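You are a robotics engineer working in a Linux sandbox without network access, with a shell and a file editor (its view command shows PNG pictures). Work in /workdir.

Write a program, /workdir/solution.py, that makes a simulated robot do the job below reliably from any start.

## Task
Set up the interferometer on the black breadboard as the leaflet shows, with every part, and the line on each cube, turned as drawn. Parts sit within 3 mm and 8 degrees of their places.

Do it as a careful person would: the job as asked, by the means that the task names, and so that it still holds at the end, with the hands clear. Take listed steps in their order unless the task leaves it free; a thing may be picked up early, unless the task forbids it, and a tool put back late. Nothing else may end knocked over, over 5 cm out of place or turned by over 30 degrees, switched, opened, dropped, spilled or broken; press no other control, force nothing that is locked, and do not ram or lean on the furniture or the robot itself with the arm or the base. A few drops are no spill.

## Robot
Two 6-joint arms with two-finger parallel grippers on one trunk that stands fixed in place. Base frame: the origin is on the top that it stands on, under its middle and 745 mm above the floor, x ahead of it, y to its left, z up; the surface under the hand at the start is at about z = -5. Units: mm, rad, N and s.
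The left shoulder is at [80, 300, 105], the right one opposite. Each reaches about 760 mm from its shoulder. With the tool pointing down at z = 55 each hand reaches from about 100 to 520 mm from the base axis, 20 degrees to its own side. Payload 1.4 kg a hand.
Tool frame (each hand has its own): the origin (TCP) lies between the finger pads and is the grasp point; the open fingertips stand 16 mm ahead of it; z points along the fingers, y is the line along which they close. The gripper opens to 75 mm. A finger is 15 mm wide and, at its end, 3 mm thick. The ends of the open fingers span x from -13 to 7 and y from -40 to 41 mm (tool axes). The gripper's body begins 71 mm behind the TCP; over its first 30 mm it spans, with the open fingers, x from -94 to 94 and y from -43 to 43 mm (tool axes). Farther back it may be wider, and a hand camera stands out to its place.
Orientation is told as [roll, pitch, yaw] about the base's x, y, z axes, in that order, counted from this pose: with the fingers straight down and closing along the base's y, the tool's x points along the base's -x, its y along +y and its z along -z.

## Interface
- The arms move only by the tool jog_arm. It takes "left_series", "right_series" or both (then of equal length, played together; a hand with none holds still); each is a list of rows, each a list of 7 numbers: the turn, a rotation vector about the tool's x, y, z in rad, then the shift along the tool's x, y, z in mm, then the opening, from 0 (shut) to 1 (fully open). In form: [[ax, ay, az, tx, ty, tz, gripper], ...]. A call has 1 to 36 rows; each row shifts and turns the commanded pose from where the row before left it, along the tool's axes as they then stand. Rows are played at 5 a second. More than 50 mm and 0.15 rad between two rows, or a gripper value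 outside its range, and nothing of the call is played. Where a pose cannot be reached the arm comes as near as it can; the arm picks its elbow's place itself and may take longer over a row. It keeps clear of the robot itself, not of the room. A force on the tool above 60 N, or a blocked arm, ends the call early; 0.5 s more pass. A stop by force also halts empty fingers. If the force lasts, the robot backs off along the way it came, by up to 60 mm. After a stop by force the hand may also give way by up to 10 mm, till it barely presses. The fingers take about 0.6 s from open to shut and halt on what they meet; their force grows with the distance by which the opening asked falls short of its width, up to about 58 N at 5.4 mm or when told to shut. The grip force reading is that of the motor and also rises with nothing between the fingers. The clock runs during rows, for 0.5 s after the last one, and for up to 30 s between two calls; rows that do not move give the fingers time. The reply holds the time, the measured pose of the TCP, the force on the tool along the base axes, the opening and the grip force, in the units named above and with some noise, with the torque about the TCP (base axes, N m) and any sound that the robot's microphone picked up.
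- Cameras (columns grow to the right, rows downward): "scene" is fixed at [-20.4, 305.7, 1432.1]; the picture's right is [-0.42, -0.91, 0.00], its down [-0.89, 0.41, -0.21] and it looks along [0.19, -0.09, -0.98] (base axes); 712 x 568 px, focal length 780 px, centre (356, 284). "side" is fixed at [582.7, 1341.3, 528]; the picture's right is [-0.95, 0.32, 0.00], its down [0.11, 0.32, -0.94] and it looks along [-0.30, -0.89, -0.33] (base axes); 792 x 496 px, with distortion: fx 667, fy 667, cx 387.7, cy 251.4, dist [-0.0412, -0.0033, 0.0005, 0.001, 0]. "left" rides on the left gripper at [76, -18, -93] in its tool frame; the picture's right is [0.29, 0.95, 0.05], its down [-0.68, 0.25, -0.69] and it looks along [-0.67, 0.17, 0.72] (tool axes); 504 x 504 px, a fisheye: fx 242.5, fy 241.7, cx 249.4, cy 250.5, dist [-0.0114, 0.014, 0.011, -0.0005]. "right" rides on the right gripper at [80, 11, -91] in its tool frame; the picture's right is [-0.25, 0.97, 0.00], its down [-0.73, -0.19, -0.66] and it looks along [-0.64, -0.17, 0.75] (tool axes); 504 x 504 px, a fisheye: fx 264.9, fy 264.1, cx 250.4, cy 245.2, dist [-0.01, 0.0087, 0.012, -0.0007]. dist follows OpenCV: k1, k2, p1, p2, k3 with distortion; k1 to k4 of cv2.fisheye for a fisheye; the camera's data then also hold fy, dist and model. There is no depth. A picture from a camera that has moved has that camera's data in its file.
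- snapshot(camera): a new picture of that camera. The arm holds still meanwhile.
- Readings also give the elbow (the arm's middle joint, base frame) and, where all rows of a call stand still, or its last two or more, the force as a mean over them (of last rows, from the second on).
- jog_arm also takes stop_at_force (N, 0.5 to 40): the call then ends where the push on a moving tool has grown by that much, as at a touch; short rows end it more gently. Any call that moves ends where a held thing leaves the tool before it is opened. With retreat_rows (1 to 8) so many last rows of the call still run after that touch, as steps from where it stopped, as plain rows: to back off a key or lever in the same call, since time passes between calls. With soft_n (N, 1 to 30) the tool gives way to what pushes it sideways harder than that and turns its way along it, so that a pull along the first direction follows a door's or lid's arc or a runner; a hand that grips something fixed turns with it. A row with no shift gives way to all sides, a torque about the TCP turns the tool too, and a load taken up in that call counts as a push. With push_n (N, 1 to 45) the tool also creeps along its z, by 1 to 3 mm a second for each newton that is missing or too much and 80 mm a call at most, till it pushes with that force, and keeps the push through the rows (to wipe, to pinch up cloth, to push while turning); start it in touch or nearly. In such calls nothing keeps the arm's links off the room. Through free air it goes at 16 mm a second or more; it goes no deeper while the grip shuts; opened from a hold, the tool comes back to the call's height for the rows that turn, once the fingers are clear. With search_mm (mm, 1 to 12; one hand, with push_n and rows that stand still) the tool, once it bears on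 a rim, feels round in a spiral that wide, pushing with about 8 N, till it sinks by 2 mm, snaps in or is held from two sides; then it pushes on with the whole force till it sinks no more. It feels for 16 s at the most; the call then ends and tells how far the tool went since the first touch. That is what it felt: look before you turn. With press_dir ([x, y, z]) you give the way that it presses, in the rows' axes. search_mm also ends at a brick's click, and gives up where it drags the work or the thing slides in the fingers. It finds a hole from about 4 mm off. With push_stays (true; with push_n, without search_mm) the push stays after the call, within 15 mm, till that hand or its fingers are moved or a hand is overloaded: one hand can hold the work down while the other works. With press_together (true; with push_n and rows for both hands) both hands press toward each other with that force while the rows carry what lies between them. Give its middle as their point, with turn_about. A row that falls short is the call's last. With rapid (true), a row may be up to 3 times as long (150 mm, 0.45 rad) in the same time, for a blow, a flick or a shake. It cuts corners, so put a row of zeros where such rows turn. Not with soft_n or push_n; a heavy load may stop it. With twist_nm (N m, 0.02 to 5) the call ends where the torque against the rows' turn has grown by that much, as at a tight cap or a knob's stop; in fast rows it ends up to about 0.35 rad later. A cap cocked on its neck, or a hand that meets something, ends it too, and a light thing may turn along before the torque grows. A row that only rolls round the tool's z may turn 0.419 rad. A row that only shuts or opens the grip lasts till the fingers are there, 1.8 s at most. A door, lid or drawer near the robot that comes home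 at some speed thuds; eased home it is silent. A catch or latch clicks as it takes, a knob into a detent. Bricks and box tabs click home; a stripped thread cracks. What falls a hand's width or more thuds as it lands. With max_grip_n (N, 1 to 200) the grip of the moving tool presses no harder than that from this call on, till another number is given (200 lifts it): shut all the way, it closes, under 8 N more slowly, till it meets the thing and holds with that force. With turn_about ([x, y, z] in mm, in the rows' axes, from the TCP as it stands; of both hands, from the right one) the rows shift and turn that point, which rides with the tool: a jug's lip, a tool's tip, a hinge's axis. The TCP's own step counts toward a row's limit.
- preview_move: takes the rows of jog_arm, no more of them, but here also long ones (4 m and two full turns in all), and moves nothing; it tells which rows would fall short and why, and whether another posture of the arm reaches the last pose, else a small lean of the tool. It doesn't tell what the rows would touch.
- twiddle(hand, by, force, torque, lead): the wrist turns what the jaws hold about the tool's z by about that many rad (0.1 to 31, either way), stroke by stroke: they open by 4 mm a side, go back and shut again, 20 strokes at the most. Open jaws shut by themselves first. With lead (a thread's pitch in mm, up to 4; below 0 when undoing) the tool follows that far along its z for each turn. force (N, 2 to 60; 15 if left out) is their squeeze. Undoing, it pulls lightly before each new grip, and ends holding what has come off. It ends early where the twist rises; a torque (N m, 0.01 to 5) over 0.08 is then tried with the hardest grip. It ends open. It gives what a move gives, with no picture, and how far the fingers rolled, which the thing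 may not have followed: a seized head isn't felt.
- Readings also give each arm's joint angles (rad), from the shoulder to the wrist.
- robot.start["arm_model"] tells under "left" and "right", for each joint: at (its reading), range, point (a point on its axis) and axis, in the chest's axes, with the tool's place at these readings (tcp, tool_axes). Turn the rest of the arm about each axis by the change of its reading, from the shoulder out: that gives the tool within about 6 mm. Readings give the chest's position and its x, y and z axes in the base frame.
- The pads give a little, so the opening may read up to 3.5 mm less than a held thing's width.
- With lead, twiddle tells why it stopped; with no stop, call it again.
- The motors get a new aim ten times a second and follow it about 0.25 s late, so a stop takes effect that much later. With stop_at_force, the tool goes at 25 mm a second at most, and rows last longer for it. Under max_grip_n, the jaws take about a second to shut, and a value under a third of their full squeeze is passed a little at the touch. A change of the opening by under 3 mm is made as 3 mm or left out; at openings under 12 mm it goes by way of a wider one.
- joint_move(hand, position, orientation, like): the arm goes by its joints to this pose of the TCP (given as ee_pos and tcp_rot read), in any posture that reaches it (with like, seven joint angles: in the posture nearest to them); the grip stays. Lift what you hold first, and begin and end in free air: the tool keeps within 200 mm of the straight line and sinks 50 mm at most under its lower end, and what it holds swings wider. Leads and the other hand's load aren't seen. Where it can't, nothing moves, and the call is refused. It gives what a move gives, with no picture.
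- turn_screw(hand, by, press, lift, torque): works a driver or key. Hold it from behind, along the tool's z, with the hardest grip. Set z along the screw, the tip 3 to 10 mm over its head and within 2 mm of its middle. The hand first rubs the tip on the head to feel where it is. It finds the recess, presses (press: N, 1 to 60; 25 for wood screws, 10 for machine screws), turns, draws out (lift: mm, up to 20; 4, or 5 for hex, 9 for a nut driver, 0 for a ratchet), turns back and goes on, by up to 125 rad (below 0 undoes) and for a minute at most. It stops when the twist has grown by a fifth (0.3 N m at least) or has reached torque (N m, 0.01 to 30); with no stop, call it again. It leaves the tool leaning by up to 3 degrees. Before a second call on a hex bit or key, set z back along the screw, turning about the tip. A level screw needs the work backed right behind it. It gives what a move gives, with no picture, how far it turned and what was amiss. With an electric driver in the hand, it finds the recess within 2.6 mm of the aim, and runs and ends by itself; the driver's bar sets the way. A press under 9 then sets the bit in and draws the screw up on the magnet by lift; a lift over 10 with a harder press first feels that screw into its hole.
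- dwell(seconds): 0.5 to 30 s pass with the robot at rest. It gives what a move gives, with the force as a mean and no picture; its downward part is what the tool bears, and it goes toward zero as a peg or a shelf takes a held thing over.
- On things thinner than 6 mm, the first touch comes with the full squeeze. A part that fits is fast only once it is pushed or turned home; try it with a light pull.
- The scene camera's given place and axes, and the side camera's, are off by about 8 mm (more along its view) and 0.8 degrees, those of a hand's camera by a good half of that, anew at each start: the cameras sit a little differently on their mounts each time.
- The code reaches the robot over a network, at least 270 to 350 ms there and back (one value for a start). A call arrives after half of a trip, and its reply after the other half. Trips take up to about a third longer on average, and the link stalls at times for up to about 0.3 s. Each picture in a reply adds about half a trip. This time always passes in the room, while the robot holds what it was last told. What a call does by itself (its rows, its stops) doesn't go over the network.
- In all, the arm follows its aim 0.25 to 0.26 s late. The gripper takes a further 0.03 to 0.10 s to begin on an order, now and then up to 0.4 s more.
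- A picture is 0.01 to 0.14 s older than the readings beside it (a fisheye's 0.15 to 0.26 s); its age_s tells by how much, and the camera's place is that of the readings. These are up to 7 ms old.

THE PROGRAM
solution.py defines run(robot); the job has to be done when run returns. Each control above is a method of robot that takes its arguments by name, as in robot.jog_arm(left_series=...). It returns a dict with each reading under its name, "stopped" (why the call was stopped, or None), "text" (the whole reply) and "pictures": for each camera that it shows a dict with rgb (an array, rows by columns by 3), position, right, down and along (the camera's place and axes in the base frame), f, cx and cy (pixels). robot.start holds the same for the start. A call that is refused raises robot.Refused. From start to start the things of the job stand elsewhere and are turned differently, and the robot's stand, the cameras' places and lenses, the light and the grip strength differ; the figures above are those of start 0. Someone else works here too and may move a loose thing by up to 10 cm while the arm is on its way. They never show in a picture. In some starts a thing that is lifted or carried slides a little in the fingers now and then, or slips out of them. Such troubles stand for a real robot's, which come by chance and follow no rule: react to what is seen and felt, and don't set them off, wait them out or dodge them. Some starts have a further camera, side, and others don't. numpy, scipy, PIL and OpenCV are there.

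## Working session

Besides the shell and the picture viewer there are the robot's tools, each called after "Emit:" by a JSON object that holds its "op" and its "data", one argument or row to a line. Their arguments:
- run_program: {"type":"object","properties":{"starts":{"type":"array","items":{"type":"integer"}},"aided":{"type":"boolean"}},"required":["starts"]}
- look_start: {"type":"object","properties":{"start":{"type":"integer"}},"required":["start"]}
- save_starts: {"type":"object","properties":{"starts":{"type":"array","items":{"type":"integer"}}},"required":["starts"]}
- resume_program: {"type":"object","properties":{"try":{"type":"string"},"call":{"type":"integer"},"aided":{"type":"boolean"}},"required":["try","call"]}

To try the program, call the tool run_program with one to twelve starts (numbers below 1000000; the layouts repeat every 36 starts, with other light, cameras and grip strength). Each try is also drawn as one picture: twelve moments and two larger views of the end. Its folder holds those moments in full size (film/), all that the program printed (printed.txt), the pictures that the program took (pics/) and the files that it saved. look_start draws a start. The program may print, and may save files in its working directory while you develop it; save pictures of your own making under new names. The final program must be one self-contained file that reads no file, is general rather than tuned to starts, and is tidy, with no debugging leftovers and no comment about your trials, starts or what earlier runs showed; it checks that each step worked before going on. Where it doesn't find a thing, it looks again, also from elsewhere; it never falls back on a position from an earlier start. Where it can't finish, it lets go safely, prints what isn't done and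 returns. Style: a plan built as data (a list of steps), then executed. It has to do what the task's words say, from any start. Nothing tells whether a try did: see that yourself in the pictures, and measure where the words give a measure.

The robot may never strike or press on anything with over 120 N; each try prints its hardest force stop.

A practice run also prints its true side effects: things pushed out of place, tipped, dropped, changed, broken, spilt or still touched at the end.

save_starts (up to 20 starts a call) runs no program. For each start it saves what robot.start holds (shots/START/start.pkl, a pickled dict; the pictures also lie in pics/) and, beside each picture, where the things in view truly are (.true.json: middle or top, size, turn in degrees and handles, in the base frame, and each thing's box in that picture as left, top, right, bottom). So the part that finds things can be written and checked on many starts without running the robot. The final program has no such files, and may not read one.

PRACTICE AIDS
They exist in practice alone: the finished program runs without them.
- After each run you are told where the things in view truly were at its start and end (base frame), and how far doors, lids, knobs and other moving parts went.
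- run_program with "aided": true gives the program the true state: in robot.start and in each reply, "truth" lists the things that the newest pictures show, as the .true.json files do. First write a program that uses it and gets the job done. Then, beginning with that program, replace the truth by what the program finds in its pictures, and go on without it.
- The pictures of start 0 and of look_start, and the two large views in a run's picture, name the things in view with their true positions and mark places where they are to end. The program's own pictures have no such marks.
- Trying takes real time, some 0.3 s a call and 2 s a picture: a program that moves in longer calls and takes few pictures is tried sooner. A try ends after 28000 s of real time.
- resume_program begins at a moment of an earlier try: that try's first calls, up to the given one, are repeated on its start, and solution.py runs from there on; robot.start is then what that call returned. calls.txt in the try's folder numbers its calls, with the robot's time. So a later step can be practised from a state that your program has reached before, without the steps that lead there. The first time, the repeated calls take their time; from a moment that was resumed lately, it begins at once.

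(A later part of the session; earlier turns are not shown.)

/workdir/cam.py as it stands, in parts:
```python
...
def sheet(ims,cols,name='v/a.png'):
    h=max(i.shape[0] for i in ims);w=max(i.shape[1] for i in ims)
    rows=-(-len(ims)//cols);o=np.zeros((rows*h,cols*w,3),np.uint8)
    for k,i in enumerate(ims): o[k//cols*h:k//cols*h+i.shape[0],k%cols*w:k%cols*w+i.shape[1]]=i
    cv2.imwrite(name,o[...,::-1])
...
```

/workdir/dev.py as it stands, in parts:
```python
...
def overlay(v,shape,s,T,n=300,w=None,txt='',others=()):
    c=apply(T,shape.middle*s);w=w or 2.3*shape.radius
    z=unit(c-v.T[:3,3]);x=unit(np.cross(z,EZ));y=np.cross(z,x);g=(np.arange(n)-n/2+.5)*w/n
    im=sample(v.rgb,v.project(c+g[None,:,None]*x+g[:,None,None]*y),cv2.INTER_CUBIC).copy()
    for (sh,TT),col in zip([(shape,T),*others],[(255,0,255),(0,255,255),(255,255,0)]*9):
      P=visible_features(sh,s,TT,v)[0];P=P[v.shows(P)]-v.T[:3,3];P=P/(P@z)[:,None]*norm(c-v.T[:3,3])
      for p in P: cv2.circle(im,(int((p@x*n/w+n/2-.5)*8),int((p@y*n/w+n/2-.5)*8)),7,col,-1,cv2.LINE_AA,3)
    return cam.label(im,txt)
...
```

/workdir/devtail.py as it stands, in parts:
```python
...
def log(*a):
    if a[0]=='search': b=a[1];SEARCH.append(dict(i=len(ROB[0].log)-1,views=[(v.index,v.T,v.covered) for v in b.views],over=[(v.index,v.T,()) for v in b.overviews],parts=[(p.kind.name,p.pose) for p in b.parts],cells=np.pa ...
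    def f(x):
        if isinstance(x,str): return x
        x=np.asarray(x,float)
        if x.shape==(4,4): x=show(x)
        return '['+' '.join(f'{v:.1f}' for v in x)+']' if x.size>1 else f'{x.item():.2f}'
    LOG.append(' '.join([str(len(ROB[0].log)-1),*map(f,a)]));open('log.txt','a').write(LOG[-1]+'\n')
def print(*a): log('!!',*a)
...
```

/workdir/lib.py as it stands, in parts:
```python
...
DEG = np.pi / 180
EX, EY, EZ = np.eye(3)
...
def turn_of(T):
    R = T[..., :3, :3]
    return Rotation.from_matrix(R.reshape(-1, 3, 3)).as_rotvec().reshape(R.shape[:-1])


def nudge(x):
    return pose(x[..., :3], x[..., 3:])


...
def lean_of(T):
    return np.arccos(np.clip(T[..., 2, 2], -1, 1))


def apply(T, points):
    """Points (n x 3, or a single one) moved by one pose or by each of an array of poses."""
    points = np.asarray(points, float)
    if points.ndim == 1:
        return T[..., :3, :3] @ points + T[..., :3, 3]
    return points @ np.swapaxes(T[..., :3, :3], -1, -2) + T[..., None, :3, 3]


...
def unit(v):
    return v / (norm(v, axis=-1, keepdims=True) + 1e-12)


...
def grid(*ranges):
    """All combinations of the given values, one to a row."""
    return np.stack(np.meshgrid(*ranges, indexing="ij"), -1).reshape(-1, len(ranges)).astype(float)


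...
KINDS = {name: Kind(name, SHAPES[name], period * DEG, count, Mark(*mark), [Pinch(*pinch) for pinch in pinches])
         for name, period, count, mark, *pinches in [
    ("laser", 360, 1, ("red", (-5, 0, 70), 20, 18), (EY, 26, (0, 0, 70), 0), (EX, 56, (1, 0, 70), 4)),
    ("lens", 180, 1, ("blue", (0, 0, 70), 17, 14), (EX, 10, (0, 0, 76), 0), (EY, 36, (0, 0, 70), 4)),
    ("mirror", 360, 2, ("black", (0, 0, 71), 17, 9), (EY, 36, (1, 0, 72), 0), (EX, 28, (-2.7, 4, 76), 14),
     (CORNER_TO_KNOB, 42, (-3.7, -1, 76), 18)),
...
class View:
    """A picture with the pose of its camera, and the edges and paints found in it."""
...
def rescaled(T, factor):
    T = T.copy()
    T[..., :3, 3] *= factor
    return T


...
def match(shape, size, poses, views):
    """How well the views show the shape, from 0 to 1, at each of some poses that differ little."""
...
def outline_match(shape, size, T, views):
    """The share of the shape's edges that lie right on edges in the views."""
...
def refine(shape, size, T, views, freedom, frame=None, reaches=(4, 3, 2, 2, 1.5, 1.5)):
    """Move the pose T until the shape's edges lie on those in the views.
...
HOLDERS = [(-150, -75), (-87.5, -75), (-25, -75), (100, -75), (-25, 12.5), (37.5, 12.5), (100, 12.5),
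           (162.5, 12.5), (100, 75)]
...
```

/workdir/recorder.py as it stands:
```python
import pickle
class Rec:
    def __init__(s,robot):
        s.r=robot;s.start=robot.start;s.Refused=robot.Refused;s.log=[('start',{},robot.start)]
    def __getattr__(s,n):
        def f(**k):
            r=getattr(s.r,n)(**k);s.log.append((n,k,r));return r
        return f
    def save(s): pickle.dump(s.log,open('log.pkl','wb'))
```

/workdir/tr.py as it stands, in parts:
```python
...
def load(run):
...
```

```bash
cd /workdir && sed -n '/^302 ==/,/^724 ==/p' runs/050_start1447/log.txt | grep -v MISS | cut -c1-110 | awk 'NR<=12 || (NR>=26 && NR<=62) || NR>=128' 
```

```text
302 == lens left 2.27 9.70 -6.00 75.68 [381.1 36.5 -2.1]
305 look [2.4 1.7] [0.0 0.0 -0.9 0.5 0.4 -0.1]
306 down [0.3 -0.1 0.1 1.4 -1.8 -1.8]
310 closed -0.80 [-0.1 0.1 -0.1 0.3 0.1 3.0]
312 held [5.7 5.9] [0.2 -0.0 -0.3 0.3 0.1 -0.4] [-0.3 -0.3 0.4]
312 berth 0.00 32.97
315 held [3.6 4.7] [-1.9 0.0 -0.2 0.1 0.1 0.4] [0.1 2.4 -0.4]
317 over [-0.3 0.1 1.8] [0.3 -0.6 -0.1]
318 lower 25.97 [-0.0 0.1 33.3]
321 held [4.4 4.6] [0.3 0.0 -0.4 -0.0 0.1 -0.1] [-0.0 -0.4 0.1]
327 over [-0.3 0.1 2.4] [-0.2 1.7 -0.1]
328 lower 25.97 [-0.3 -0.4 32.8]
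362 over [-0.0 0.1 2.2] [0.2 -0.8 0.1]
363 lower 25.97 [-0.4 0.1 33.0]
366 held [4.8 4.8] [0.0 -0.0 0.0 -0.0 0.0 0.0] [0.0 -0.0 -0.0]
368 over [0.2 -0.0 0.8] [-0.1 1.1 0.0]
369 lower 25.97 [0.3 0.6 33.0]
372 held [4.7 4.7] [0.1 0.0 0.0 -0.0 -0.0 -0.0] [-0.0 -0.1 0.0]
374 over [0.3 -0.2 4.4] [0.1 -1.2 -0.2]
375 lower 25.97 [-0.5 0.6 24.9]
376 lower 17.97 [0.1 -0.0 16.6]
377 lower -3.00 [0.3 0.6 0.3]
381 look [1.8 1.3] [0.0 0.0 -0.8 0.1 2.6 -0.0]
381 == lens left 1.73 9.70 -6.00 75.68 [228.7 321.9 13.4]
384 look [1.4 1.0] [0.0 0.0 1.2 -0.1 1.6 0.0]
385 down [0.1 0.7 0.0 -0.1 -0.3 1.8]
386 closed -0.50 [0.1 0.7 -0.2 0.3 0.4 2.1]
388 held [3.8 4.9] [-0.3 -0.0 -0.9 0.2 0.1 -0.4] [-0.3 0.4 0.4]
388 berth 0.00 32.97
389 held [4.6 4.9] [-0.0 0.0 -0.5 -0.0 0.1 -0.1] [-0.0 0.1 0.1]
392 over [-0.4 0.3 2.8] [-0.3 1.4 0.6]
393 lower 25.97 [-0.0 -0.7 33.0]
396 held [3.3 3.9] [-0.7 -0.0 -0.1 -0.0 -0.0 -0.6] [0.0 0.8 0.6]
398 over [0.1 -0.1 3.2] [-0.0 -0.9 0.5]
399 lower 25.97 [0.3 -0.1 33.1]
402 held [3.8 4.3] [-0.4 -0.0 0.1 -0.5 -0.2 -4.4] [0.0 0.4 4.4]
404 over [-0.2 0.1 4.8] [-0.1 0.1 0.3]
405 lower 25.97 [0.0 0.1 37.4]
408 held [4.3 4.3] [-0.1 -0.0 0.0 0.0 0.0 0.1] [0.0 0.1 -0.1]
412 over [0.1 -0.2 4.7] [0.2 -1.0 -0.0]
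413 lower 25.97 [-0.1 -0.3 37.3]
416 held [5.0 5.0] [0.0 -0.0 0.1 -0.0 -0.0 -0.1] [0.0 -0.0 0.1]
423 over [-0.6 -0.2 4.8] [0.1 1.2 0.0]
424 lower 25.97 [-2.9 -0.3 34.8]
427 held [4.7 4.7] [0.0 0.0 -0.1 -0.0 -0.0 -0.2] [-0.0 -0.0 0.2]
437 over [-3.2 -0.5 3.6] [-1.0 5.4 0.8]
438 lower 25.97 [-5.1 -0.1 24.2]
443 held [3.4 3.9] [-0.5 -0.0 0.1 0.0 -0.1 0.2] [0.0 0.5 -0.2]
453 over [1.0 -0.2 4.3] [1.5 -7.7 0.1]
606 over [0.5 -0.2 3.9] [-0.4 -0.5 0.1]
607 lower 25.97 [0.4 0.0 30.5]
610 held [4.3 4.3] [0.0 0.0 -0.1 0.0 0.0 0.3] [-0.0 -0.0 -0.3]
614 over [0.1 0.2 3.6] [0.9 1.0 0.2]
615 lower 25.97 [0.0 0.4 30.2]
616 lower 17.97 [0.1 -0.2 29.8]
619 held [4.3 4.3] [0.0 0.0 -0.1 -0.0 -0.0 -0.0] [-0.0 -0.1 0.0]
627 over [0.1 0.5 2.7] [-0.4 -0.4 -0.2]
628 lower 25.97 [0.5 0.1 30.0]
629 lower 17.97 [-0.0 0.0 29.9]
632 held [3.7 4.4] [2.4 -0.0 -0.6 0.6 0.0 5.4] [-1.7 -2.5 -5.4]
635 over [-0.4 0.1 1.0] [0.7 0.5 -0.7]
636 lower 25.97 [1.7 1.3 26.5]
637 lower 17.97 [0.3 -0.3 24.5]
640 held [2.5 4.0] [-2.6 -0.0 0.3 -0.5 -0.3 -6.1] [1.7 2.5 6.3]
642 over [-0.2 0.1 2.7] [-0.1 0.2 -0.0]
643 lower 25.97 [0.5 -0.6 31.0]
646 held [4.0 4.2] [0.1 0.0 0.1 0.0 -0.0 0.3] [-0.1 -0.1 -0.3]
650 over [0.1 0.6 2.1] [-0.5 -0.8 0.0]
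651 lower 25.97 [-0.1 -0.2 26.7]
652 lower 17.97 [0.3 -0.2 19.5]
653 lower -3.00 [1.5 -1.2 3.4]
657 look [1.6 1.1] [0.0 0.0 -3.1 0.5 -0.7 0.0]
689 confirm trap [5.4 1.9 4.0] [0.0 0.0 -88.9 99.7 74.6 4.3]
689 confirm plate holder [5.3 1.6 4.0] [0.0 0.0 173.6 37.2 12.1 3.8]
689 confirm lens [5.1 1.7 4.0] [0.0 0.0 146.3 100.0 -75.2 4.2]
689 confirm platform [5.1 1.7 4.0] [0.0 0.0 178.8 -25.1 -75.1 4.1]
689 confirm screen [5.6 1.9 4.0] [0.0 0.0 0.6 162.4 12.5 4.1]
689 confirm mirror [4.7 1.7 3.0] [0.0 0.0 -25.9 -202.1 -274.8 -12.9]
689 == lens left 1.28 9.70 -6.00 75.68 [224.9 140.0 13.6]
692 look [1.7 1.2] [0.0 0.0 0.5 0.4 -0.2 0.1]
693 down [-0.0 0.2 -0.2 1.8 -0.6 0.8]
696 closed -0.50 [-0.1 0.6 -0.5 -0.1 0.8 1.3]
698 held [3.6 4.5] [0.7 0.0 -0.2 -0.2 0.2 0.1] [-0.3 -0.7 -0.1]
698 berth 0.00 32.97
701 held [3.7 4.4] [1.3 -0.0 -0.4 0.0 0.1 0.1] [-0.0 -1.6 -0.1]
708 over [-0.4 -0.3 2.8] [-0.1 0.3 -0.1]
709 lower 25.97 [0.6 0.7 32.8]
712 held [4.0 4.5] [-3.1 0.0 -0.3 0.0 0.0 0.1] [0.1 4.0 0.1]
717 over [-0.1 -0.2 3.1] [0.1 -0.1 -0.0]
718 lower 25.97 [-0.5 0.4 26.9]
719 lower 17.97 [-0.3 -0.0 18.0]
720 lower -3.00 [0.1 0.1 -0.3]
724 look [1.7 1.2] [0.0 0.0 -0.2 0.1 1.0 0.1]
724 == plate holder left 2.39 14.54 -24.00 59.67 [311.6 198.0 13.2]
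```

```bash
cd /workdir && sed -n '/^152 ==/,/^973 ==/p' runs/050_start54/log.txt | grep -v MISS | cut -c1-130 | awk 'NR<=60 || /berth|look|==/'
```

```text
152 == platform left 4.86 36.14 6.00 66.81 [117.4 174.9 -3.2]
155 look [2.3 1.6] [0.0 0.0 -3.3 -0.4 -0.0 0.1]
156 down [-0.6 0.3 0.0 -0.7 0.4 1.4]
157 closed -0.74 [-0.6 0.3 0.2 -0.8 0.6 1.9]
159 held [3.0 5.9] [0.1 -0.0 -0.1 -0.3 -0.1 -1.2] [0.1 -0.5 1.2]
159 berth 0.00 35.10
163 !! Setback: the platform has slipped out of the fingers.
189 confirm platform [1.5 0.6 3.0] [0.0 0.0 127.7 -110.4 -129.0 -12.1]
198 admit platform 1.74 0.67 [107.6 184.4 29.3] 0.00 0.00 1.00
198 == platform left 3.03 36.14 -6.00 66.81 [107.6 184.4 -3.2]
203 == platform left 3.09 36.14 -24.00 60.68 [107.6 184.4 -3.2]
208 == platform left 3.32 36.14 -6.00 66.81 [107.6 184.4 -3.2]
213 == platform left 5.00 36.14 12.00 66.67 [107.6 184.4 -3.2]
221 == platform left 5.26 36.14 12.00 66.67 [107.6 184.4 -3.2]
226 == platform left 6.41 36.14 12.00 60.81 [107.6 184.4 -3.2]
229 look [1.7 1.2] [0.0 0.0 -1.7 0.2 -2.1 0.4]
233 !! Setback: the left arm was stopped: out of reach.
256 confirm platform [6.5 1.7 3.0] [0.0 0.0 128.2 -119.3 -137.0 -10.4]
256 == platform left 2.78 36.14 -6.00 60.84 [107.9 184.4 -1.5]
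261 == platform left 2.87 36.14 -30.00 60.58 [107.9 184.4 -1.5]
266 == platform left 3.26 36.14 -6.00 66.81 [107.9 184.4 -1.5]
271 == platform left 3.88 36.14 12.00 66.67 [107.9 184.4 -1.5]
279 == platform left 5.47 36.14 12.00 66.67 [107.9 184.4 -1.5]
284 == platform left 8.75 36.14 30.00 65.78 [107.9 184.4 -1.5]
289 == platform left 5.53 36.14 -18.00 66.46 [307.1 384.2 -3.2]
292 look [2.6 1.8] [0.0 0.0 3.6 -1.3 -0.5 -0.2]
293 down [-0.2 0.1 -0.2 0.4 2.1 0.7]
295 closed -0.94 [-0.1 0.5 0.2 0.6 -0.0 1.8]
297 held [4.7 6.0] [-0.5 -0.0 0.1 -0.3 -0.1 -0.2] [-0.0 0.5 0.3]
297 berth 0.00 35.10
300 held [3.4 5.8] [0.0 0.0 -0.4 0.9 -0.1 2.9] [-0.3 -0.0 -3.0]
307 over [-0.3 -0.5 4.2] [0.6 0.1 -0.2]
308 lower 28.10 [-0.1 0.7 27.2]
309 lower 20.10 [0.1 0.0 20.1]
310 lower -3.00 [0.2 -0.2 1.3]
314 look [2.3 1.7] [0.0 0.0 -0.1 -0.6 0.2 0.2]
314 == platform left 2.77 36.14 -30.00 60.58 [107.9 184.4 -1.5]
319 == platform left 2.94 36.14 -12.00 60.81 [107.9 184.4 -1.5]
324 == platform left 3.51 36.14 -12.00 66.67 [107.9 184.4 -1.5]
329 == platform left 4.11 36.14 6.00 66.81 [107.9 184.4 -1.5]
337 == platform left 4.50 36.14 6.00 66.81 [107.9 184.4 -1.5]
342 == platform left 7.03 36.14 24.00 66.16 [107.9 184.4 -1.5]
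347 == platform left 9.77 36.14 36.00 60.47 [107.9 184.4 -1.5]
354 == platform right 15.52 36.14 -24.00 66.16 [107.9 184.4 -1.5]
358 == platform right 16.97 36.14 -24.00 66.16 [107.9 184.4 -1.5]
366 == platform right 17.06 36.14 -48.00 64.20 [107.9 184.4 -1.5]
366 == platform left 25.88 36.14 12.00 66.67 [107.9 184.4 -1.5]
369 look [1.8 1.3] [0.0 0.0 0.7 1.3 -1.2 0.4]
370 down [0.2 -0.4 0.5 -0.1 -1.4 1.1]
373 closed -0.74 [0.3 -0.3 -0.1 -0.2 -0.0 1.4]
375 held [2.7 3.3] [-1.7 -0.0 -0.0 1.1 -0.0 -4.0] [1.2 1.5 4.2]
375 berth 0.00 35.10
378 held [3.4 4.0] [-0.5 -0.0 0.2 0.3 0.1 -1.4] [0.0 -0.6 1.5]
381 over [0.0 0.6 2.4] [0.3 -0.0 0.1]
382 lower 28.10 [1.1 0.7 34.5]
385 held [3.6 4.0] [-0.1 -0.0 -0.1 -0.3 0.0 1.2] [0.0 -0.1 -1.3]
394 over [0.2 -0.0 2.8] [-0.1 0.1 -0.2]
395 lower 28.10 [0.2 0.9 33.4]
398 held [4.0 4.1] [1.6 -0.0 0.3 0.0 0.0 -0.1] [-0.1 1.6 0.1]
404 over [0.5 0.0 1.4] [0.6 0.1 -0.4]
527 berth 3.00 35.10
666 berth 3.00 35.10
804 berth 3.00 35.10
901 look [2.4 1.7] [0.0 0.0 3.8 -0.4 -0.1 0.2]
925 == platform left 1.43 36.14 -24.00 66.16 [267.1 96.1 13.5]
928 look [2.3 1.6] [0.0 0.0 0.1 -1.1 -0.2 0.3]
934 berth 0.00 35.10
973 look [2.1 1.5] [0.0 0.0 -1.0 -0.2 -0.0 -0.1]
973 == plate holder right 3.73 46.46 -36.00 62.22 [409.2 -342.2 -3.2]
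```

```bash
cd /workdir && cat > t100.py <<'E'
from tr import *
ims=[]
for run,idx in (('050_start54',(297,375,378,385,398)),('050_start1447',(315,389,402,610,632))):
    L=pickle.load(open(f'runs/{run}/log.pkl','rb'));D=pickle.load(open(f'runs/{run}/dump.pkl','rb'))
    for d in D['dump']:
        if d['i'] in idx and d['f']=='fit_held':
            j,T,cov=d['views'][0];p=list(L[j][2]['pictures'].values())[0];v=View(p,T,cov)
            ims.append(overlay(v,KINDS[d['kind']].shape,d['size'],d['fit'],320,130,str(d['i'])))
    del L
cam.sheet(ims,5)
E
python3 t100.py; sed -n '/^375 held/,/^901 look/p' runs/050_start54/log.txt | grep -E 'held|lower' | cut -c1-100 | awk 'NR<50 || NR>128'
cat > t101.py <<'E'
from tr import *
import glob
R=[]
for f in sorted(glob.glob('runs/0[2345]*/dump.pkl')):
    D=pickle.load(open(f,'rb'))
    for d in D['dump']:
        if d['f']=='fit_near' and d['args'][1]==3 and lean_of(d['fit'])<.2:
            ob=rescaled(inv(D['board'])@d['fit'],1/D['size']);g=norm(ob[:2,3]-HOLDERS,axis=1).min()*D['size']
            if g<8: R.append((g,f.split('/')[1],d['i'],d['kind'],len(d['views']),ob[2,3]))
print(len(R),np.percentile([r[0] for r in R],[50,90,99]))
for r in sorted(R)[-22:]: print('%.1f'%r[0],*r[1:5],'%.1f'%r[5])
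E
python3 t101.py
```

```text
375 held [2.7 3.3] [-1.7 -0.0 -0.0 1.1 -0.0 -4.0] [1.2 1.5 4.2]
378 held [3.4 4.0] [-0.5 -0.0 0.2 0.3 0.1 -1.4] [0.0 -0.6 1.5]
382 lower 28.10 [1.1 0.7 34.5]
385 held [3.6 4.0] [-0.1 -0.0 -0.1 -0.3 0.0 1.2] [0.0 -0.1 -1.3]
395 lower 28.10 [0.2 0.9 33.4]
398 held [4.0 4.1] [1.6 -0.0 0.3 0.0 0.0 -0.1] [-0.1 1.6 0.1]
405 lower 28.10 [0.6 0.3 33.8]
408 held [4.1 4.2] [-0.4 0.0 -0.1 0.0 -0.0 -0.1] [0.0 -0.3 0.1]
416 lower 28.10 [-0.3 1.9 33.7]
419 held [4.2 4.3] [0.8 0.0 0.2 0.0 0.0 0.0] [-0.0 0.9 -0.0]
422 lower 28.10 [0.3 -0.6 34.1]
425 held [3.9 4.0] [-0.2 0.0 -0.3 -0.0 0.1 0.0] [0.0 -0.4 -0.0]
428 lower 28.10 [0.2 0.1 33.3]
431 held [4.1 4.1] [-0.8 0.0 -0.3 -0.0 -0.0 0.0] [0.1 -0.9 -0.0]
436 lower 28.10 [0.3 1.2 33.3]
439 held [3.8 4.0] [0.5 -0.0 -0.0 0.0 -0.1 -0.2] [-0.0 0.6 0.2]
443 lower 28.10 [0.1 0.1 33.1]
446 held [3.9 3.9] [0.1 -0.0 -0.2 0.0 0.0 -0.1] [-0.0 0.1 0.1]
450 lower 28.10 [0.2 -0.3 33.4]
453 held [4.1 4.1] [-0.2 -0.0 -0.2 -0.0 0.0 0.1] [0.0 -0.3 -0.0]
458 lower 28.10 [-0.1 0.7 33.4]
461 held [4.0 4.1] [0.4 -0.0 -0.1 0.0 -0.0 -0.1] [-0.0 0.4 0.1]
467 lower 28.10 [-0.0 -0.4 33.9]
470 held [4.1 4.2] [1.0 -0.0 0.2 -0.0 0.1 0.2] [-0.1 1.0 -0.2]
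478 lower 28.10 [-0.1 0.2 33.8]
481 held [4.0 4.1] [-0.9 0.0 -0.1 -0.0 -0.0 -0.0] [0.0 -0.9 0.0]
489 lower 28.10 [0.7 -1.0 33.1]
492 held [4.1 4.2] [-0.6 0.0 -0.3 0.0 -0.1 -0.1] [0.0 -0.6 0.1]
495 lower 28.10 [0.5 -1.5 33.5]
498 held [4.2 4.3] [-0.1 0.0 0.0 -0.0 -0.0 0.2] [-0.0 -0.1 -0.2]
501 lower 28.10 [0.4 -0.1 33.4]
504 held [4.2 4.8] [-0.1 -0.0 -0.2 -0.1 0.1 0.8] [0.0 -0.2 -0.8]
508 lower 28.10 [-0.6 0.3 34.4]
511 held [4.9 5.1] [0.2 0.0 0.2 -0.1 -0.1 0.5] [-0.0 0.3 -0.5]
516 lower 28.10 [0.5 -1.0 34.1]
519 held [5.0 5.0] [-0.2 0.0 -0.1 -0.0 0.0 0.1] [0.0 -0.2 -0.1]
525 lower 28.10 [0.5 -0.6 33.3]
530 held [4.6 4.7] [-0.2 0.0 -0.1 -0.0 -0.1 -0.0] [-0.0 -0.2 0.0]
535 lower 28.10 [1.0 0.1 34.2]
538 held [4.4 4.5] [0.1 -0.0 0.4 0.1 -0.1 -0.4] [-0.0 0.2 0.4]
542 lower 28.10 [0.4 -0.1 34.0]
545 held [4.5 4.6] [-0.0 0.0 -0.0 0.0 -0.0 -0.1] [-0.0 -0.0 0.1]
551 lower 28.10 [1.3 0.1 34.4]
554 held [4.6 4.6] [-0.1 0.0 -0.2 -0.1 0.1 0.4] [0.0 -0.2 -0.4]
558 lower 28.10 [0.6 0.1 33.8]
561 held [4.5 4.5] [0.1 -0.0 -0.1 0.0 0.1 -0.2] [-0.0 -0.0 0.2]
566 lower 28.10 [0.1 -0.7 34.3]
569 held [4.3 4.6] [-0.1 -0.0 0.4 0.0 -0.2 -0.2] [-0.0 0.1 0.2]
574 lower 28.10 [0.3 -0.8 34.2]
876 lower 28.10 [0.2 0.4 34.6]
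879 held [4.4 4.5] [0.4 0.0 -0.1 0.0 0.0 -0.1] [-0.2 0.4 0.1]
883 lower 28.10 [-0.0 0.5 34.4]
886 held [4.2 4.3] [-0.2 0.0 -0.0 0.1 -0.0 -0.1] [0.1 -0.2 0.2]
889 lower 28.10 [-0.5 -0.4 34.6]
892 held [4.3 4.5] [1.0 0.0 0.2 -0.0 0.0 0.2] [-0.6 0.9 -0.2]
895 lower 28.10 [0.2 -0.6 27.6]
896 lower 20.10 [0.1 0.0 20.8]
897 lower -3.00 [1.3 0.4 18.4]
1507 [0.42 0.98 2.17]
1.7 034_start102 359 trap 1 3.7
1.8 020_start22 315 platform 1 4.3
1.8 034_start70 512 mirror 1 4.3
1.8 021_start22 382 lens 1 4.0
2.0 025_start52 244 platform 1 4.6
2.1 029_start88 345 lens 1 4.1
2.2 025_start49 2393 laser 2 3.1
2.3 025_start49 2481 laser 3 3.5
2.3 025_start49 3026 laser 3 3.6
2.4 025_start49 2947 laser 4 3.5
2.4 033_start64 236 lens 1 3.9
2.5 025_start49 2643 laser 3 3.5
2.5 025_start49 2565 laser 3 3.5
2.5 025_start49 2221 laser 3 3.4
2.6 025_start49 2166 laser 2 3.7
2.6 050_start1447 381 lens 1 4.0
2.6 034_start70 294 trap 1 4.2
2.6 025_start49 3385 laser 3 3.7
2.6 025_start49 2315 laser 1 3.3
3.4 024_start42 455 platform 1 4.0
3.4 024_start42 490 platform 3 4.0
3.4 021_start22 346 lens 1 3.9
```

View /workdir/v/a.png

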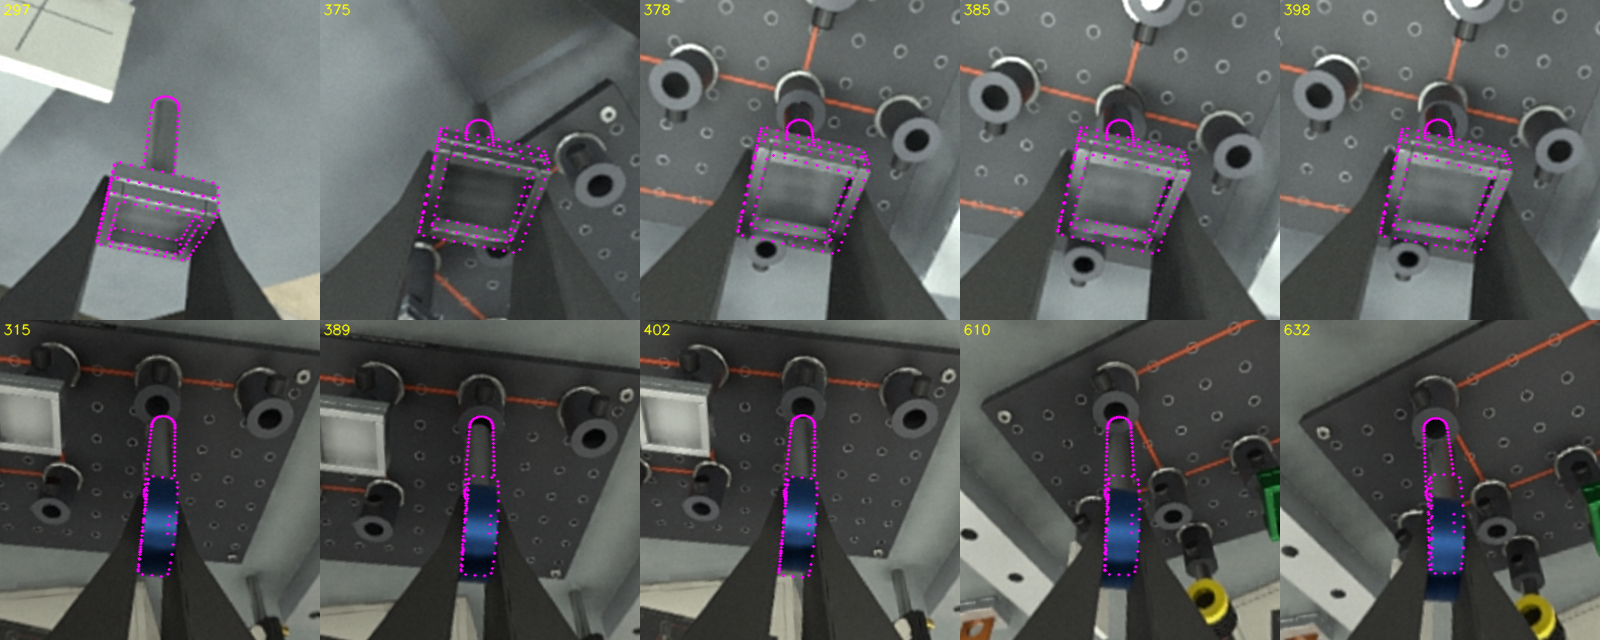

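```bash
cd /workdir && cat > t102.py <<'E'
from tr import *
import glob,sys
def pitched(kind,size,view,T):
    moves=nudge(grid(np.arange(-2,3,2)*DEG,np.arange(-15,16,3)*DEG,[0],np.arange(-3,4,1.5),[0],np.arange(-6,7,1.5)))
    starts=moves@T
    fits=[refine(kind.shape,size,s,[view],(0.015,0.03,0.01,1,0.3,1.5),np.eye(4),(3,2,1.5,1.5)) for s in [T,*starts[np.argsort(-match(kind.shape,size,starts,[view]))[:10]]]]
    return max(fits,key=lambda F:outline_match(kind.shape,size,F,[view]))
if __name__=='__main__':
  for n,f in enumerate(sorted(glob.glob('runs/0[2345]*/dump.pkl'))):
    run=f.split('/')[1]
    if n%2!=int(sys.argv[1]) or run<'024': continue
    want={};m=0;cur=[]
    for l in open(f'runs/{run}/log.txt'):
        w=l.split()
        if len(w)<2: continue
        if w[1]=='MISS': m+=1
        if w[1]=='held' and m in(3,4): cur.append(int(w[0]))
        if w[1] in('==','!!'):
            for i in cur: want[i]=m
            m=0;cur=[]
    if not want: continue
    L=pickle.load(open(f'runs/{run}/log.pkl','rb'));D=pickle.load(open(f,'rb'))
    for d in D['dump']:
        if d['f']=='fit_held' and d['i'] in want:
            j,T,cov=d['views'][0];v=View(list(L[j][2]['pictures'].values())[0],T,cov);k=KINDS[d['kind']];s=d['size'];F=pitched(k,s,v,d['fit'])
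            G=inv(d['fit'])@F;eye=apply(inv(d['fit']),T[:3,3]);away=-unit(eye*(1,1,0))
            print(run,d['i'],d['kind'],'misses',want[d['i']],'score %.2f -> %.2f'%tuple(outline_match(k.shape,s,X,[v]) for X in (d['fit'],F)),'pitch %.1f'%(turn_of(F@inv(d['fit']))[1]/DEG),'aim (%.1f %.1f) dz %.1f'%(-G[:3,3]@away,-G[:3,3]@np.cross(EZ,away),G[2,3]),flush=True)
    del L
E
(OMP_NUM_THREADS=1 timeout 560 python3 t102.py 0 > /tmp/a0 2>&1 & OMP_NUM_THREADS=1 timeout 560 python3 t102.py 1 > /tmp/a1 2>&1; wait); sort /tmp/a0 /tmp/a1
```

```text
024_start41 184 platform misses 3 score 0.58 -> 0.61 pitch -1.4 aim (-1.6 0.1) dz 0.1
024_start41 359 screen misses 3 score 0.59 -> 0.63 pitch -1.0 aim (-2.2 -0.0) dz -1.4
024_start41 402 lens misses 6 score 0.45 -> 0.54 pitch 15.0 aim (14.8 1.5) dz 1.3
024_start41 410 lens misses 6 score 0.45 -> 0.55 pitch 9.7 aim (8.8 0.4) dz -0.1
024_start42 194 platform misses 36 score 0.48 -> 0.53 pitch -3.7 aim (-3.4 0.8) dz 1.0
024_start42 201 platform misses 36 score 0.48 -> 0.55 pitch -3.3 aim (-3.0 0.6) dz 1.0
024_start42 622 platform misses 3 score 0.43 -> 0.51 pitch -0.5 aim (-2.5 0.2) dz -0.4
024_start45 204 platform misses 7 score 0.66 -> 0.68 pitch -1.0 aim (-1.7 0.0) dz -0.3
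024_start45 212 platform misses 7 score 0.66 -> 0.67 pitch -0.4 aim (-0.1 -0.0) dz 0.2
024_start45 383 platform misses 4 score 0.40 -> 0.46 pitch -1.0 aim (-1.3 -0.3) dz -0.0
024_start45 390 platform misses 4 score 0.42 -> 0.48 pitch -2.5 aim (-2.5 -0.6) dz -0.3
024_start45 547 laser misses 12 score 0.36 -> 0.42 pitch -6.1 aim (-9.1 0.7) dz 0.7
024_start45 557 laser misses 12 score 0.36 -> 0.45 pitch -1.3 aim (-1.8 -0.0) dz 0.0
025_start46 368 lens misses 7 score 0.37 -> 0.50 pitch 9.3 aim (12.7 -0.8) dz 1.2
025_start46 377 lens misses 7 score 0.42 -> 0.54 pitch -4.9 aim (-5.8 0.4) dz 0.6
025_start49 3221 plate misses 16 score 0.51 -> 0.52 pitch -4.5 aim (-2.6 0.1) dz 0.6
025_start49 3227 plate misses 16 score 0.48 -> 0.50 pitch -4.5 aim (-2.6 0.2) dz 0.6
025_start49 602 screen misses 4 score 0.51 -> 0.53 pitch -0.9 aim (-0.4 0.1) dz 0.1
025_start49 608 screen misses 4 score 0.51 -> 0.53 pitch -1.1 aim (-0.0 0.0) dz 0.4
025_start49 734 mirror misses 16 score 0.45 -> 0.50 pitch -3.2 aim (-2.0 0.4) dz 0.9
025_start49 742 mirror misses 16 score 0.46 -> 0.55 pitch -2.6 aim (-1.3 0.3) dz 0.7
025_start52 323 trap misses 3 score 0.44 -> 0.55 pitch -7.6 aim (7.4 2.2) dz 0.4
025_start53 213 plate holder misses 5 score 0.55 -> 0.61 pitch -2.8 aim (-0.5 0.1) dz 0.1
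025_start53 221 plate holder misses 5 score 0.48 -> 0.52 pitch -2.8 aim (-0.7 0.1) dz 0.0
029_start56 344 screen misses 3 score 0.39 -> 0.47 pitch -3.9 aim (-7.8 0.7) dz -0.2
029_start59 386 mirror misses 10 score 0.50 -> 0.55 pitch -1.4 aim (-0.7 0.2) dz 1.0
029_start59 392 mirror misses 10 score 0.49 -> 0.55 pitch 2.9 aim (2.1 -0.4) dz -0.6
029_start88 399 laser misses 4 score 0.45 -> 0.46 pitch 0.5 aim (1.3 0.1) dz 0.1
029_start88 405 laser misses 4 score 0.47 -> 0.47 pitch -0.3 aim (-0.2 -0.0) dz 0.1
029_start88 450 mirror misses 21 score 0.54 -> 0.61 pitch -1.4 aim (-1.0 -0.0) dz -0.3
029_start88 457 mirror misses 21 score 0.55 -> 0.59 pitch -1.3 aim (-0.7 -0.0) dz 0.5
032_start16 397 laser misses 7 score 0.40 -> 0.43 pitch -2.5 aim (0.5 -0.1) dz 1.4
032_start16 404 laser misses 7 score 0.41 -> 0.45 pitch -2.5 aim (0.7 0.0) dz 0.7
032_start16 632 plate misses 6 score 0.44 -> 0.49 pitch 5.0 aim (3.6 0.2) dz -1.3
032_start16 638 plate misses 6 score 0.44 -> 0.50 pitch 4.1 aim (2.7 0.1) dz 0.1
032_start60 329 screen misses 3 score 0.47 -> 0.54 pitch -3.1 aim (-2.2 -0.0) dz 0.7
032_start60 456 mirror misses 3 score 0.48 -> 0.51 pitch -1.2 aim (-1.2 -0.0) dz 0.3
033_start65 286 screen misses 9 score 0.59 -> 0.67 pitch -2.1 aim (-1.7 0.0) dz -1.0
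033_start65 293 screen misses 9 score 0.58 -> 0.62 pitch -2.0 aim (-1.8 -0.0) dz -1.1
033_start67 228 platform misses 3 score 0.46 -> 0.50 pitch -1.7 aim (-3.0 -0.1) dz -0.6
033_start67 413 lens misses 4 score 0.44 -> 0.44 pitch 0.2 aim (0.4 -0.1) dz 0.2
033_start67 419 lens misses 4 score 0.45 -> 0.45 pitch -0.3 aim (-0.7 0.5) dz -0.2
033_start67 493 plate misses 18 score 0.50 -> 0.51 pitch 0.3 aim (-2.4 0.2) dz 1.2
033_start67 502 plate misses 18 score 0.53 -> 0.55 pitch 0.2 aim (-2.7 0.0) dz 1.2
033_start69 429 platform misses 13 score 0.39 -> 0.49 pitch 3.8 aim (5.9 -0.2) dz -1.0
033_start69 435 platform misses 13 score 0.41 -> 0.52 pitch 3.6 aim (3.8 -0.1) dz -1.1
033_start69 681 trap misses 3 score 0.57 -> 0.66 pitch -4.3 aim (-5.8 -0.6) dz -0.2
034_start102 204 platform misses 9 score 0.49 -> 0.52 pitch -1.4 aim (-3.3 -0.2) dz -0.5
034_start102 211 platform misses 9 score 0.53 -> 0.57 pitch -1.1 aim (-3.2 -0.3) dz -0.7
034_start102 455 laser misses 5 score 0.40 -> 0.48 pitch -1.4 aim (-1.6 -0.1) dz 0.4
034_start102 464 laser misses 5 score 0.40 -> 0.46 pitch -1.3 aim (-1.6 -0.2) dz 0.2
034_start124 231 platform misses 3 score 0.45 -> 0.54 pitch -1.7 aim (-3.0 0.1) dz 0.1
034_start70 437 mirror misses 12 score 0.37 -> 0.39 pitch -0.7 aim (-0.8 -0.2) dz -0.0
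034_start70 444 mirror misses 12 score 0.39 -> 0.39 pitch -0.1 aim (0.4 -0.0) dz 0.0
034_start80 212 platform misses 3 score 0.47 -> 0.53 pitch -5.4 aim (-5.1 2.3) dz 0.5
039_start572 200 platform misses 4 score 0.52 -> 0.57 pitch -3.0 aim (-2.0 0.4) dz 1.6
039_start572 208 platform misses 4 score 0.50 -> 0.54 pitch -2.6 aim (-1.4 0.4) dz 0.4
039_start572 322 lens misses 30 score 0.37 -> 0.48 pitch 4.6 aim (5.6 -0.3) dz 1.0
039_start572 328 lens misses 30 score 0.37 -> 0.43 pitch 1.3 aim (1.7 -0.2) dz 0.4
039_start572 610 lens misses 3 score 0.35 -> 0.42 pitch 16.1 aim (17.5 -0.3) dz 1.0
039_start572 788 plate misses 9 score 0.44 -> 0.44 pitch 0.3 aim (0.3 -0.0) dz -0.1
039_start572 795 plate misses 9 score 0.44 -> 0.45 pitch 0.3 aim (0.2 -0.0) dz -0.1
040_start144 324 lens misses 5 score 0.46 -> 0.50 pitch 2.4 aim (3.2 0.3) dz 0.2
040_start144 333 lens misses 5 score 0.47 -> 0.51 pitch 2.6 aim (3.4 0.0) dz 0.3
040_start144 386 laser misses 7 score 0.47 -> 0.48 pitch 5.2 aim (5.0 -0.1) dz -2.4
040_start144 392 laser misses 7 score 0.48 -> 0.53 pitch 4.9 aim (5.2 0.2) dz -1.7
040_start144 536 plate misses 18 score 0.46 -> 0.48 pitch 1.5 aim (-0.6 -0.0) dz -1.2
040_start144 542 plate misses 18 score 0.47 -> 0.50 pitch 2.2 aim (-1.5 0.0) dz -2.1
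040_start144 759 platform misses 5 score 0.55 -> 0.56 pitch -1.5 aim (-1.3 -0.2) dz 0.5
040_start144 766 platform misses 5 score 0.54 -> 0.55 pitch -1.2 aim (-1.1 -0.2) dz 0.4
040_start144 813 plate misses 3 score 0.48 -> 0.50 pitch 1.4 aim (-1.9 0.2) dz 1.8
040_start344 354 platform misses 4 score 0.44 -> 0.50 pitch -0.5 aim (-0.6 0.0) dz 0.2
040_start344 362 platform misses 4 score 0.52 -> 0.52 pitch -0.3 aim (-0.3 -0.0) dz 0.1
040_start344 626 cube misses 18 score 0.57 -> 0.58 pitch 0.1 aim (0.4 -0.0) dz 0.3
040_start344 632 cube misses 18 score 0.58 -> 0.57 pitch -0.1 aim (0.1 0.0) dz 0.1
044_start1023 248 platform misses 5 score 0.53 -> 0.56 pitch -0.7 aim (-0.4 1.9) dz 0.1
044_start1023 254 platform misses 5 score 0.56 -> 0.58 pitch -0.9 aim (-0.7 -0.1) dz 0.2
044_start1023 431 trap misses 9 score 0.47 -> 0.59 pitch 8.5 aim (10.7 0.5) dz 1.0
044_start1023 438 trap misses 9 score 0.44 -> 0.56 pitch -4.2 aim (-4.4 -0.0) dz 0.5
044_start1023 534 screen misses 9 score 0.52 -> 0.56 pitch -2.4 aim (-2.2 -0.1) dz -0.8
044_start1023 544 screen misses 9 score 0.52 -> 0.52 pitch -0.3 aim (-0.3 -0.0) dz 0.0
044_start51 349 screen misses 9 score 0.59 -> 0.61 pitch -2.2 aim (-3.1 0.0) dz -2.0
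044_start51 356 screen misses 9 score 0.54 -> 0.55 pitch 8.5 aim (7.2 0.1) dz -3.1
044_start70 264 platform misses 8 score 0.46 -> 0.61 pitch 4.1 aim (-4.4 0.3) dz -3.9
044_start70 275 platform misses 8 score 0.45 -> 0.57 pitch 4.2 aim (-3.7 0.4) dz -3.7
048_start1410 341 lens misses 7 score 0.51 -> 0.60 pitch 3.6 aim (3.0 -2.6) dz -1.1
048_start1410 347 lens misses 7 score 0.46 -> 0.52 pitch 3.1 aim (1.7 -0.8) dz -2.0
048_start1447 269 screen misses 3 score 0.54 -> 0.63 pitch -2.3 aim (-3.4 0.4) dz 0.0
048_start1447 410 lens misses 5 score 0.50 -> 0.58 pitch 2.5 aim (6.1 0.1) dz 2.7
048_start1447 417 lens misses 5 score 0.51 -> 0.58 pitch 3.8 aim (5.0 -0.5) dz 0.7
050_start1410 313 screen misses 3 score 0.55 -> 0.62 pitch -2.8 aim (-0.9 -0.0) dz 1.7
050_start1447 337 lens misses 8 score 0.48 -> 0.58 pitch 5.4 aim (5.5 -0.2) dz -0.6
050_start1447 343 lens misses 8 score 0.49 -> 0.57 pitch 3.1 aim (3.8 -0.4) dz 0.3
050_start1447 408 lens misses 31 score 0.43 -> 0.59 pitch 5.6 aim (3.0 0.2) dz -4.4
050_start1447 416 lens misses 31 score 0.50 -> 0.52 pitch 0.5 aim (-2.5 0.2) dz -4.3
050_start1447 839 mirror misses 7 score 0.51 -> 0.54 pitch 2.6 aim (5.0 -0.4) dz 1.6
050_start1447 849 mirror misses 7 score 0.49 -> 0.59 pitch 0.7 aim (2.4 0.1) dz 1.8
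050_start54 1261 plate misses 18 score 0.47 -> 0.49 pitch 0.8 aim (0.9 0.0) dz 0.9
050_start54 1270 plate misses 18 score 0.43 -> 0.46 pitch 1.5 aim (0.4 0.1) dz 0.2
050_start54 408 platform misses 66 score 0.42 -> 0.64 pitch 7.7 aim (8.4 -0.7) dz 1.6
050_start54 419 platform misses 66 score 0.43 -> 0.65 pitch 8.0 aim (8.5 -1.8) dz 1.8
050_start54 964 platform misses 3 score 0.59 -> 0.64 pitch -1.4 aim (-2.9 -0.1) dz -0.5
```

```bash
cd /workdir && ls && cat build.sh && wc -l src/*.py && grep -n "AIMS\|SEATED_WITHIN" src/*.py
```

```text
afit.py
b
bfit.py
boards.pkl
brief.sh
build.sh
cam.py
crops.py
dev.py
devtail.py
dimfit.py
droptail.py
e2.py
e3.py
e4.py
e5.py
e6.py
e7.py
e8.py
e9.py
ed.py
ends.txt
ends_035.txt
ends_041.txt
final_035.py
final_041.py
final_045.py
judge.py
kin.py
lf.py
lib.py
lib016.py
pics
probe.py
recorder.py
res.pkl
runs
sg20.pkl
sg24.pkl
shots
solution.py
src
src_010
src_015
src_016
src_019a
src_021
src_033
src_034
src_041
src_045
st.py
start0
t1.py
t10.py
t100.py
t101.py
t102.py
t11.py
t12.py
t13.py
t14.py
t15.py
t16.py
t17.py
t18.py
t19.py
t2.py
t20.py
t21.py
t22.py
t23.py
t24.py
t25.py
t26.py
t27.py
t28.py
t29.py
t3.py
t30.py
t31.py
t32.py
t33.py
t34.py
t35.py
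t36.py
t37.py
t4.py
t40.py
t41.py
t42.py
t43.py
t44.py
t45.py
t46.py
t47.py
t48.py
t49.py
t5.py
t50.py
t51.py
t52.py
t53.py
t54.py
t55.py
t56.py
t57.py
t58.py
t59.py
t6.py
t60.py
t61.py
t62.py
t63.py
t64.py
t65.py
t66.py
t67.py
t68.py
t69.py
t7.py
t70.py
t71.py
t72.py
t73.py
t74.py
t75.py
t76.py
t77.py
t78.py
t79.py
t8.py
t80.py
t81.py
t82.py
t83.py
t84.py
t85.py
t86.py
t87.py
t88.py
t89.py
t9.py
t90.py
t91.py
t92.py
t93.py
t94.py
t95.py
t96.py
t97.py
t98.py
t99.py
tab.py
tr.py
turntail.py
v
vw.py
w20.pkl
w24.pkl
world.py
#!/bin/bash
# lib.py = all modules; solution.py = lib + dev tails, or (no arguments) the final file without log lines
cd /workdir; cat src/*.py > lib.py
if [ -n "$1" ]; then cat lib.py recorder.py "$@" > solution.py; else grep -v '^ *log(' lib.py > solution.py; fi
    95 src/a_geometry.py
   139 src/b_shapes.py
    55 src/b_shapes_kit.py
    98 src/c_kinematics.py
    42 src/c_kinematics_hand.py
   145 src/d_camera.py
   192 src/e_board.py
   109 src/f_match.py
   108 src/g_room.py
   130 src/g_search.py
   238 src/h_arm.py
   388 src/i_bench.py
   161 src/j_route.py
   170 src/k_carry.py
   156 src/l_plan.py
  2226 total
src/k_carry.py:5:AIMS = np.array([(-0.5, 0), (1, 0), (-1.8, 0), (-3.2, 0), (-4.7, 0), (-1, 1), (-1, -1), (2.3, 0), (0.5, 1), (0.5, -1),
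src/k_carry.py:122:        for aim in AIMS * (1, 1 if self.part.has_post else 0.6):
src/l_plan.py:22:SEATED_WITHIN, TURNED_WITHIN = 2.5, 5 * DEG
src/l_plan.py:55:                if norm(apply(gap, centre) - centre) < SEATED_WITHIN and turn < TURNED_WITHIN:
```

```bash
cd /workdir && cat judge.py && head -3 ends.txt && cat brief.sh && ls runs 2>/dev/null | tail -5
```

```text
import numpy as np,sys
from scipy.optimize import least_squares
import itertools
# rows: laser, lens, pf, pf, mi, mi, holder, screen, trap, cube, cube, plate : x,y,z,yaw
def judge(name,rows):
    r=np.array(rows,float).reshape(12,4)
    best=None
    for a,b,c in itertools.product((0,1),repeat=3):
        pf=[(-25,-75),(100,12.5)]; mi=[((100,-75),-135),((-25,12.5),45)]
        plan=[((-150,-75),0,360),((-87.5,-75),90,180),(pf[a],0,90),(pf[1-a],0,90),(*mi[b],360),(*mi[1-b],360),((37.5,12.5),90,180),((162.5,12.5),90,180),((100,75),0,360),(pf[c],0,180),(pf[1-c],0,180),((37.5,12.5),90,180)]
        P=np.array([p[0][0]+1j*p[0][1] for p in plan])
        # offsets of the middle from the post axis
        P[0]+=1; P[8]+=-1.2j
        for k in (4,5): P[k]+=-2.7*np.exp(1j*np.radians(plan[k][1]-90))
        Z=r[:,0]+1j*r[:,1]
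        m,t=np.linalg.lstsq(np.c_[P,np.ones(12)],Z,None)[0]
        e=np.abs(m*P+t-Z)
        if best is None or e.sum()<best[0].sum():
            yaw=np.degrees(np.angle(m))
            dy=np.array([(r[k,3]-yaw-p[1]+p[2]/2)%p[2]-p[2]/2 for k,p in enumerate(plan)])
            h=np.array([42.5,43.8,31.6,31.6,43.8,43.8,30.5,47,42.2,70,70,73])*abs(m)
            dz=r[:,2]-h; dz-=np.median(dz)
            best=e,dy,dz,abs(m)
    e,dy,dz,s=best
    print(name,'scale %.3f'%s,'max xy %.1f mm'%e.max(),'max z %.1f mm'%np.abs(dz).max(),'max turn %.1f deg'%np.abs(dy).max(), np.round(dy).astype(int))
for line in open('ends.txt'):
    w=line.split()
    if w: judge(w[0],w[1:])
1173 192 290 55 -85 195 232 56 -1 289 60 44 5 199 173 44 94 284 180 56 -42 205 53 56 138 286 119 43 4 292 1 59 3 347 64 54 -85 199 172 81 -86 290 61 81 -85 285 119 83 -176
1211 198 339 63 -88 201 274 64 -179 203 207 51 1 301 78 51 -90 206 72 64 137 298 213 64 -44 299 144 50 -178 304 11 67 2 367 80 62 -88 302 78 92 -90 203 208 92 91 299 144 95 -177
1239 247 101 49 -98 243 42 50 -2 318 -145 38 -4 240 -20 38 85 327 -22 50 -48 231 -142 50 132 322 -85 37 177 315 -206 53 177 378 -149 48 -91 318 -145 75 -94 241 -20 75 85 322 -85 78 -3
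#!/bin/bash
for d in "$@"; do echo "--- $d"; grep -E '==|MISS|!!|cpu|Error|Trouble|NoWay' runs/$d/log.txt | awk '{ if ($2=="MISS") {m++} else { if (m) printf " MISSx" m; m=0; if ($2=="==") {sub(/\[.*/,""); n=split($0,w," "); printf " | %s %s%s %s %s/%d", w[1], w[3], (n>8?"-h":""), substr(w[n-4],1,1), w[n-3], w[n-1]} else printf "\n%s\n", substr($0,1,150)} }' | grep -v '^$' | uniq -c | sed 's/^ *1 //'; done
048_start1447
050_start1410
050_start1447
050_start54
050_start7
```

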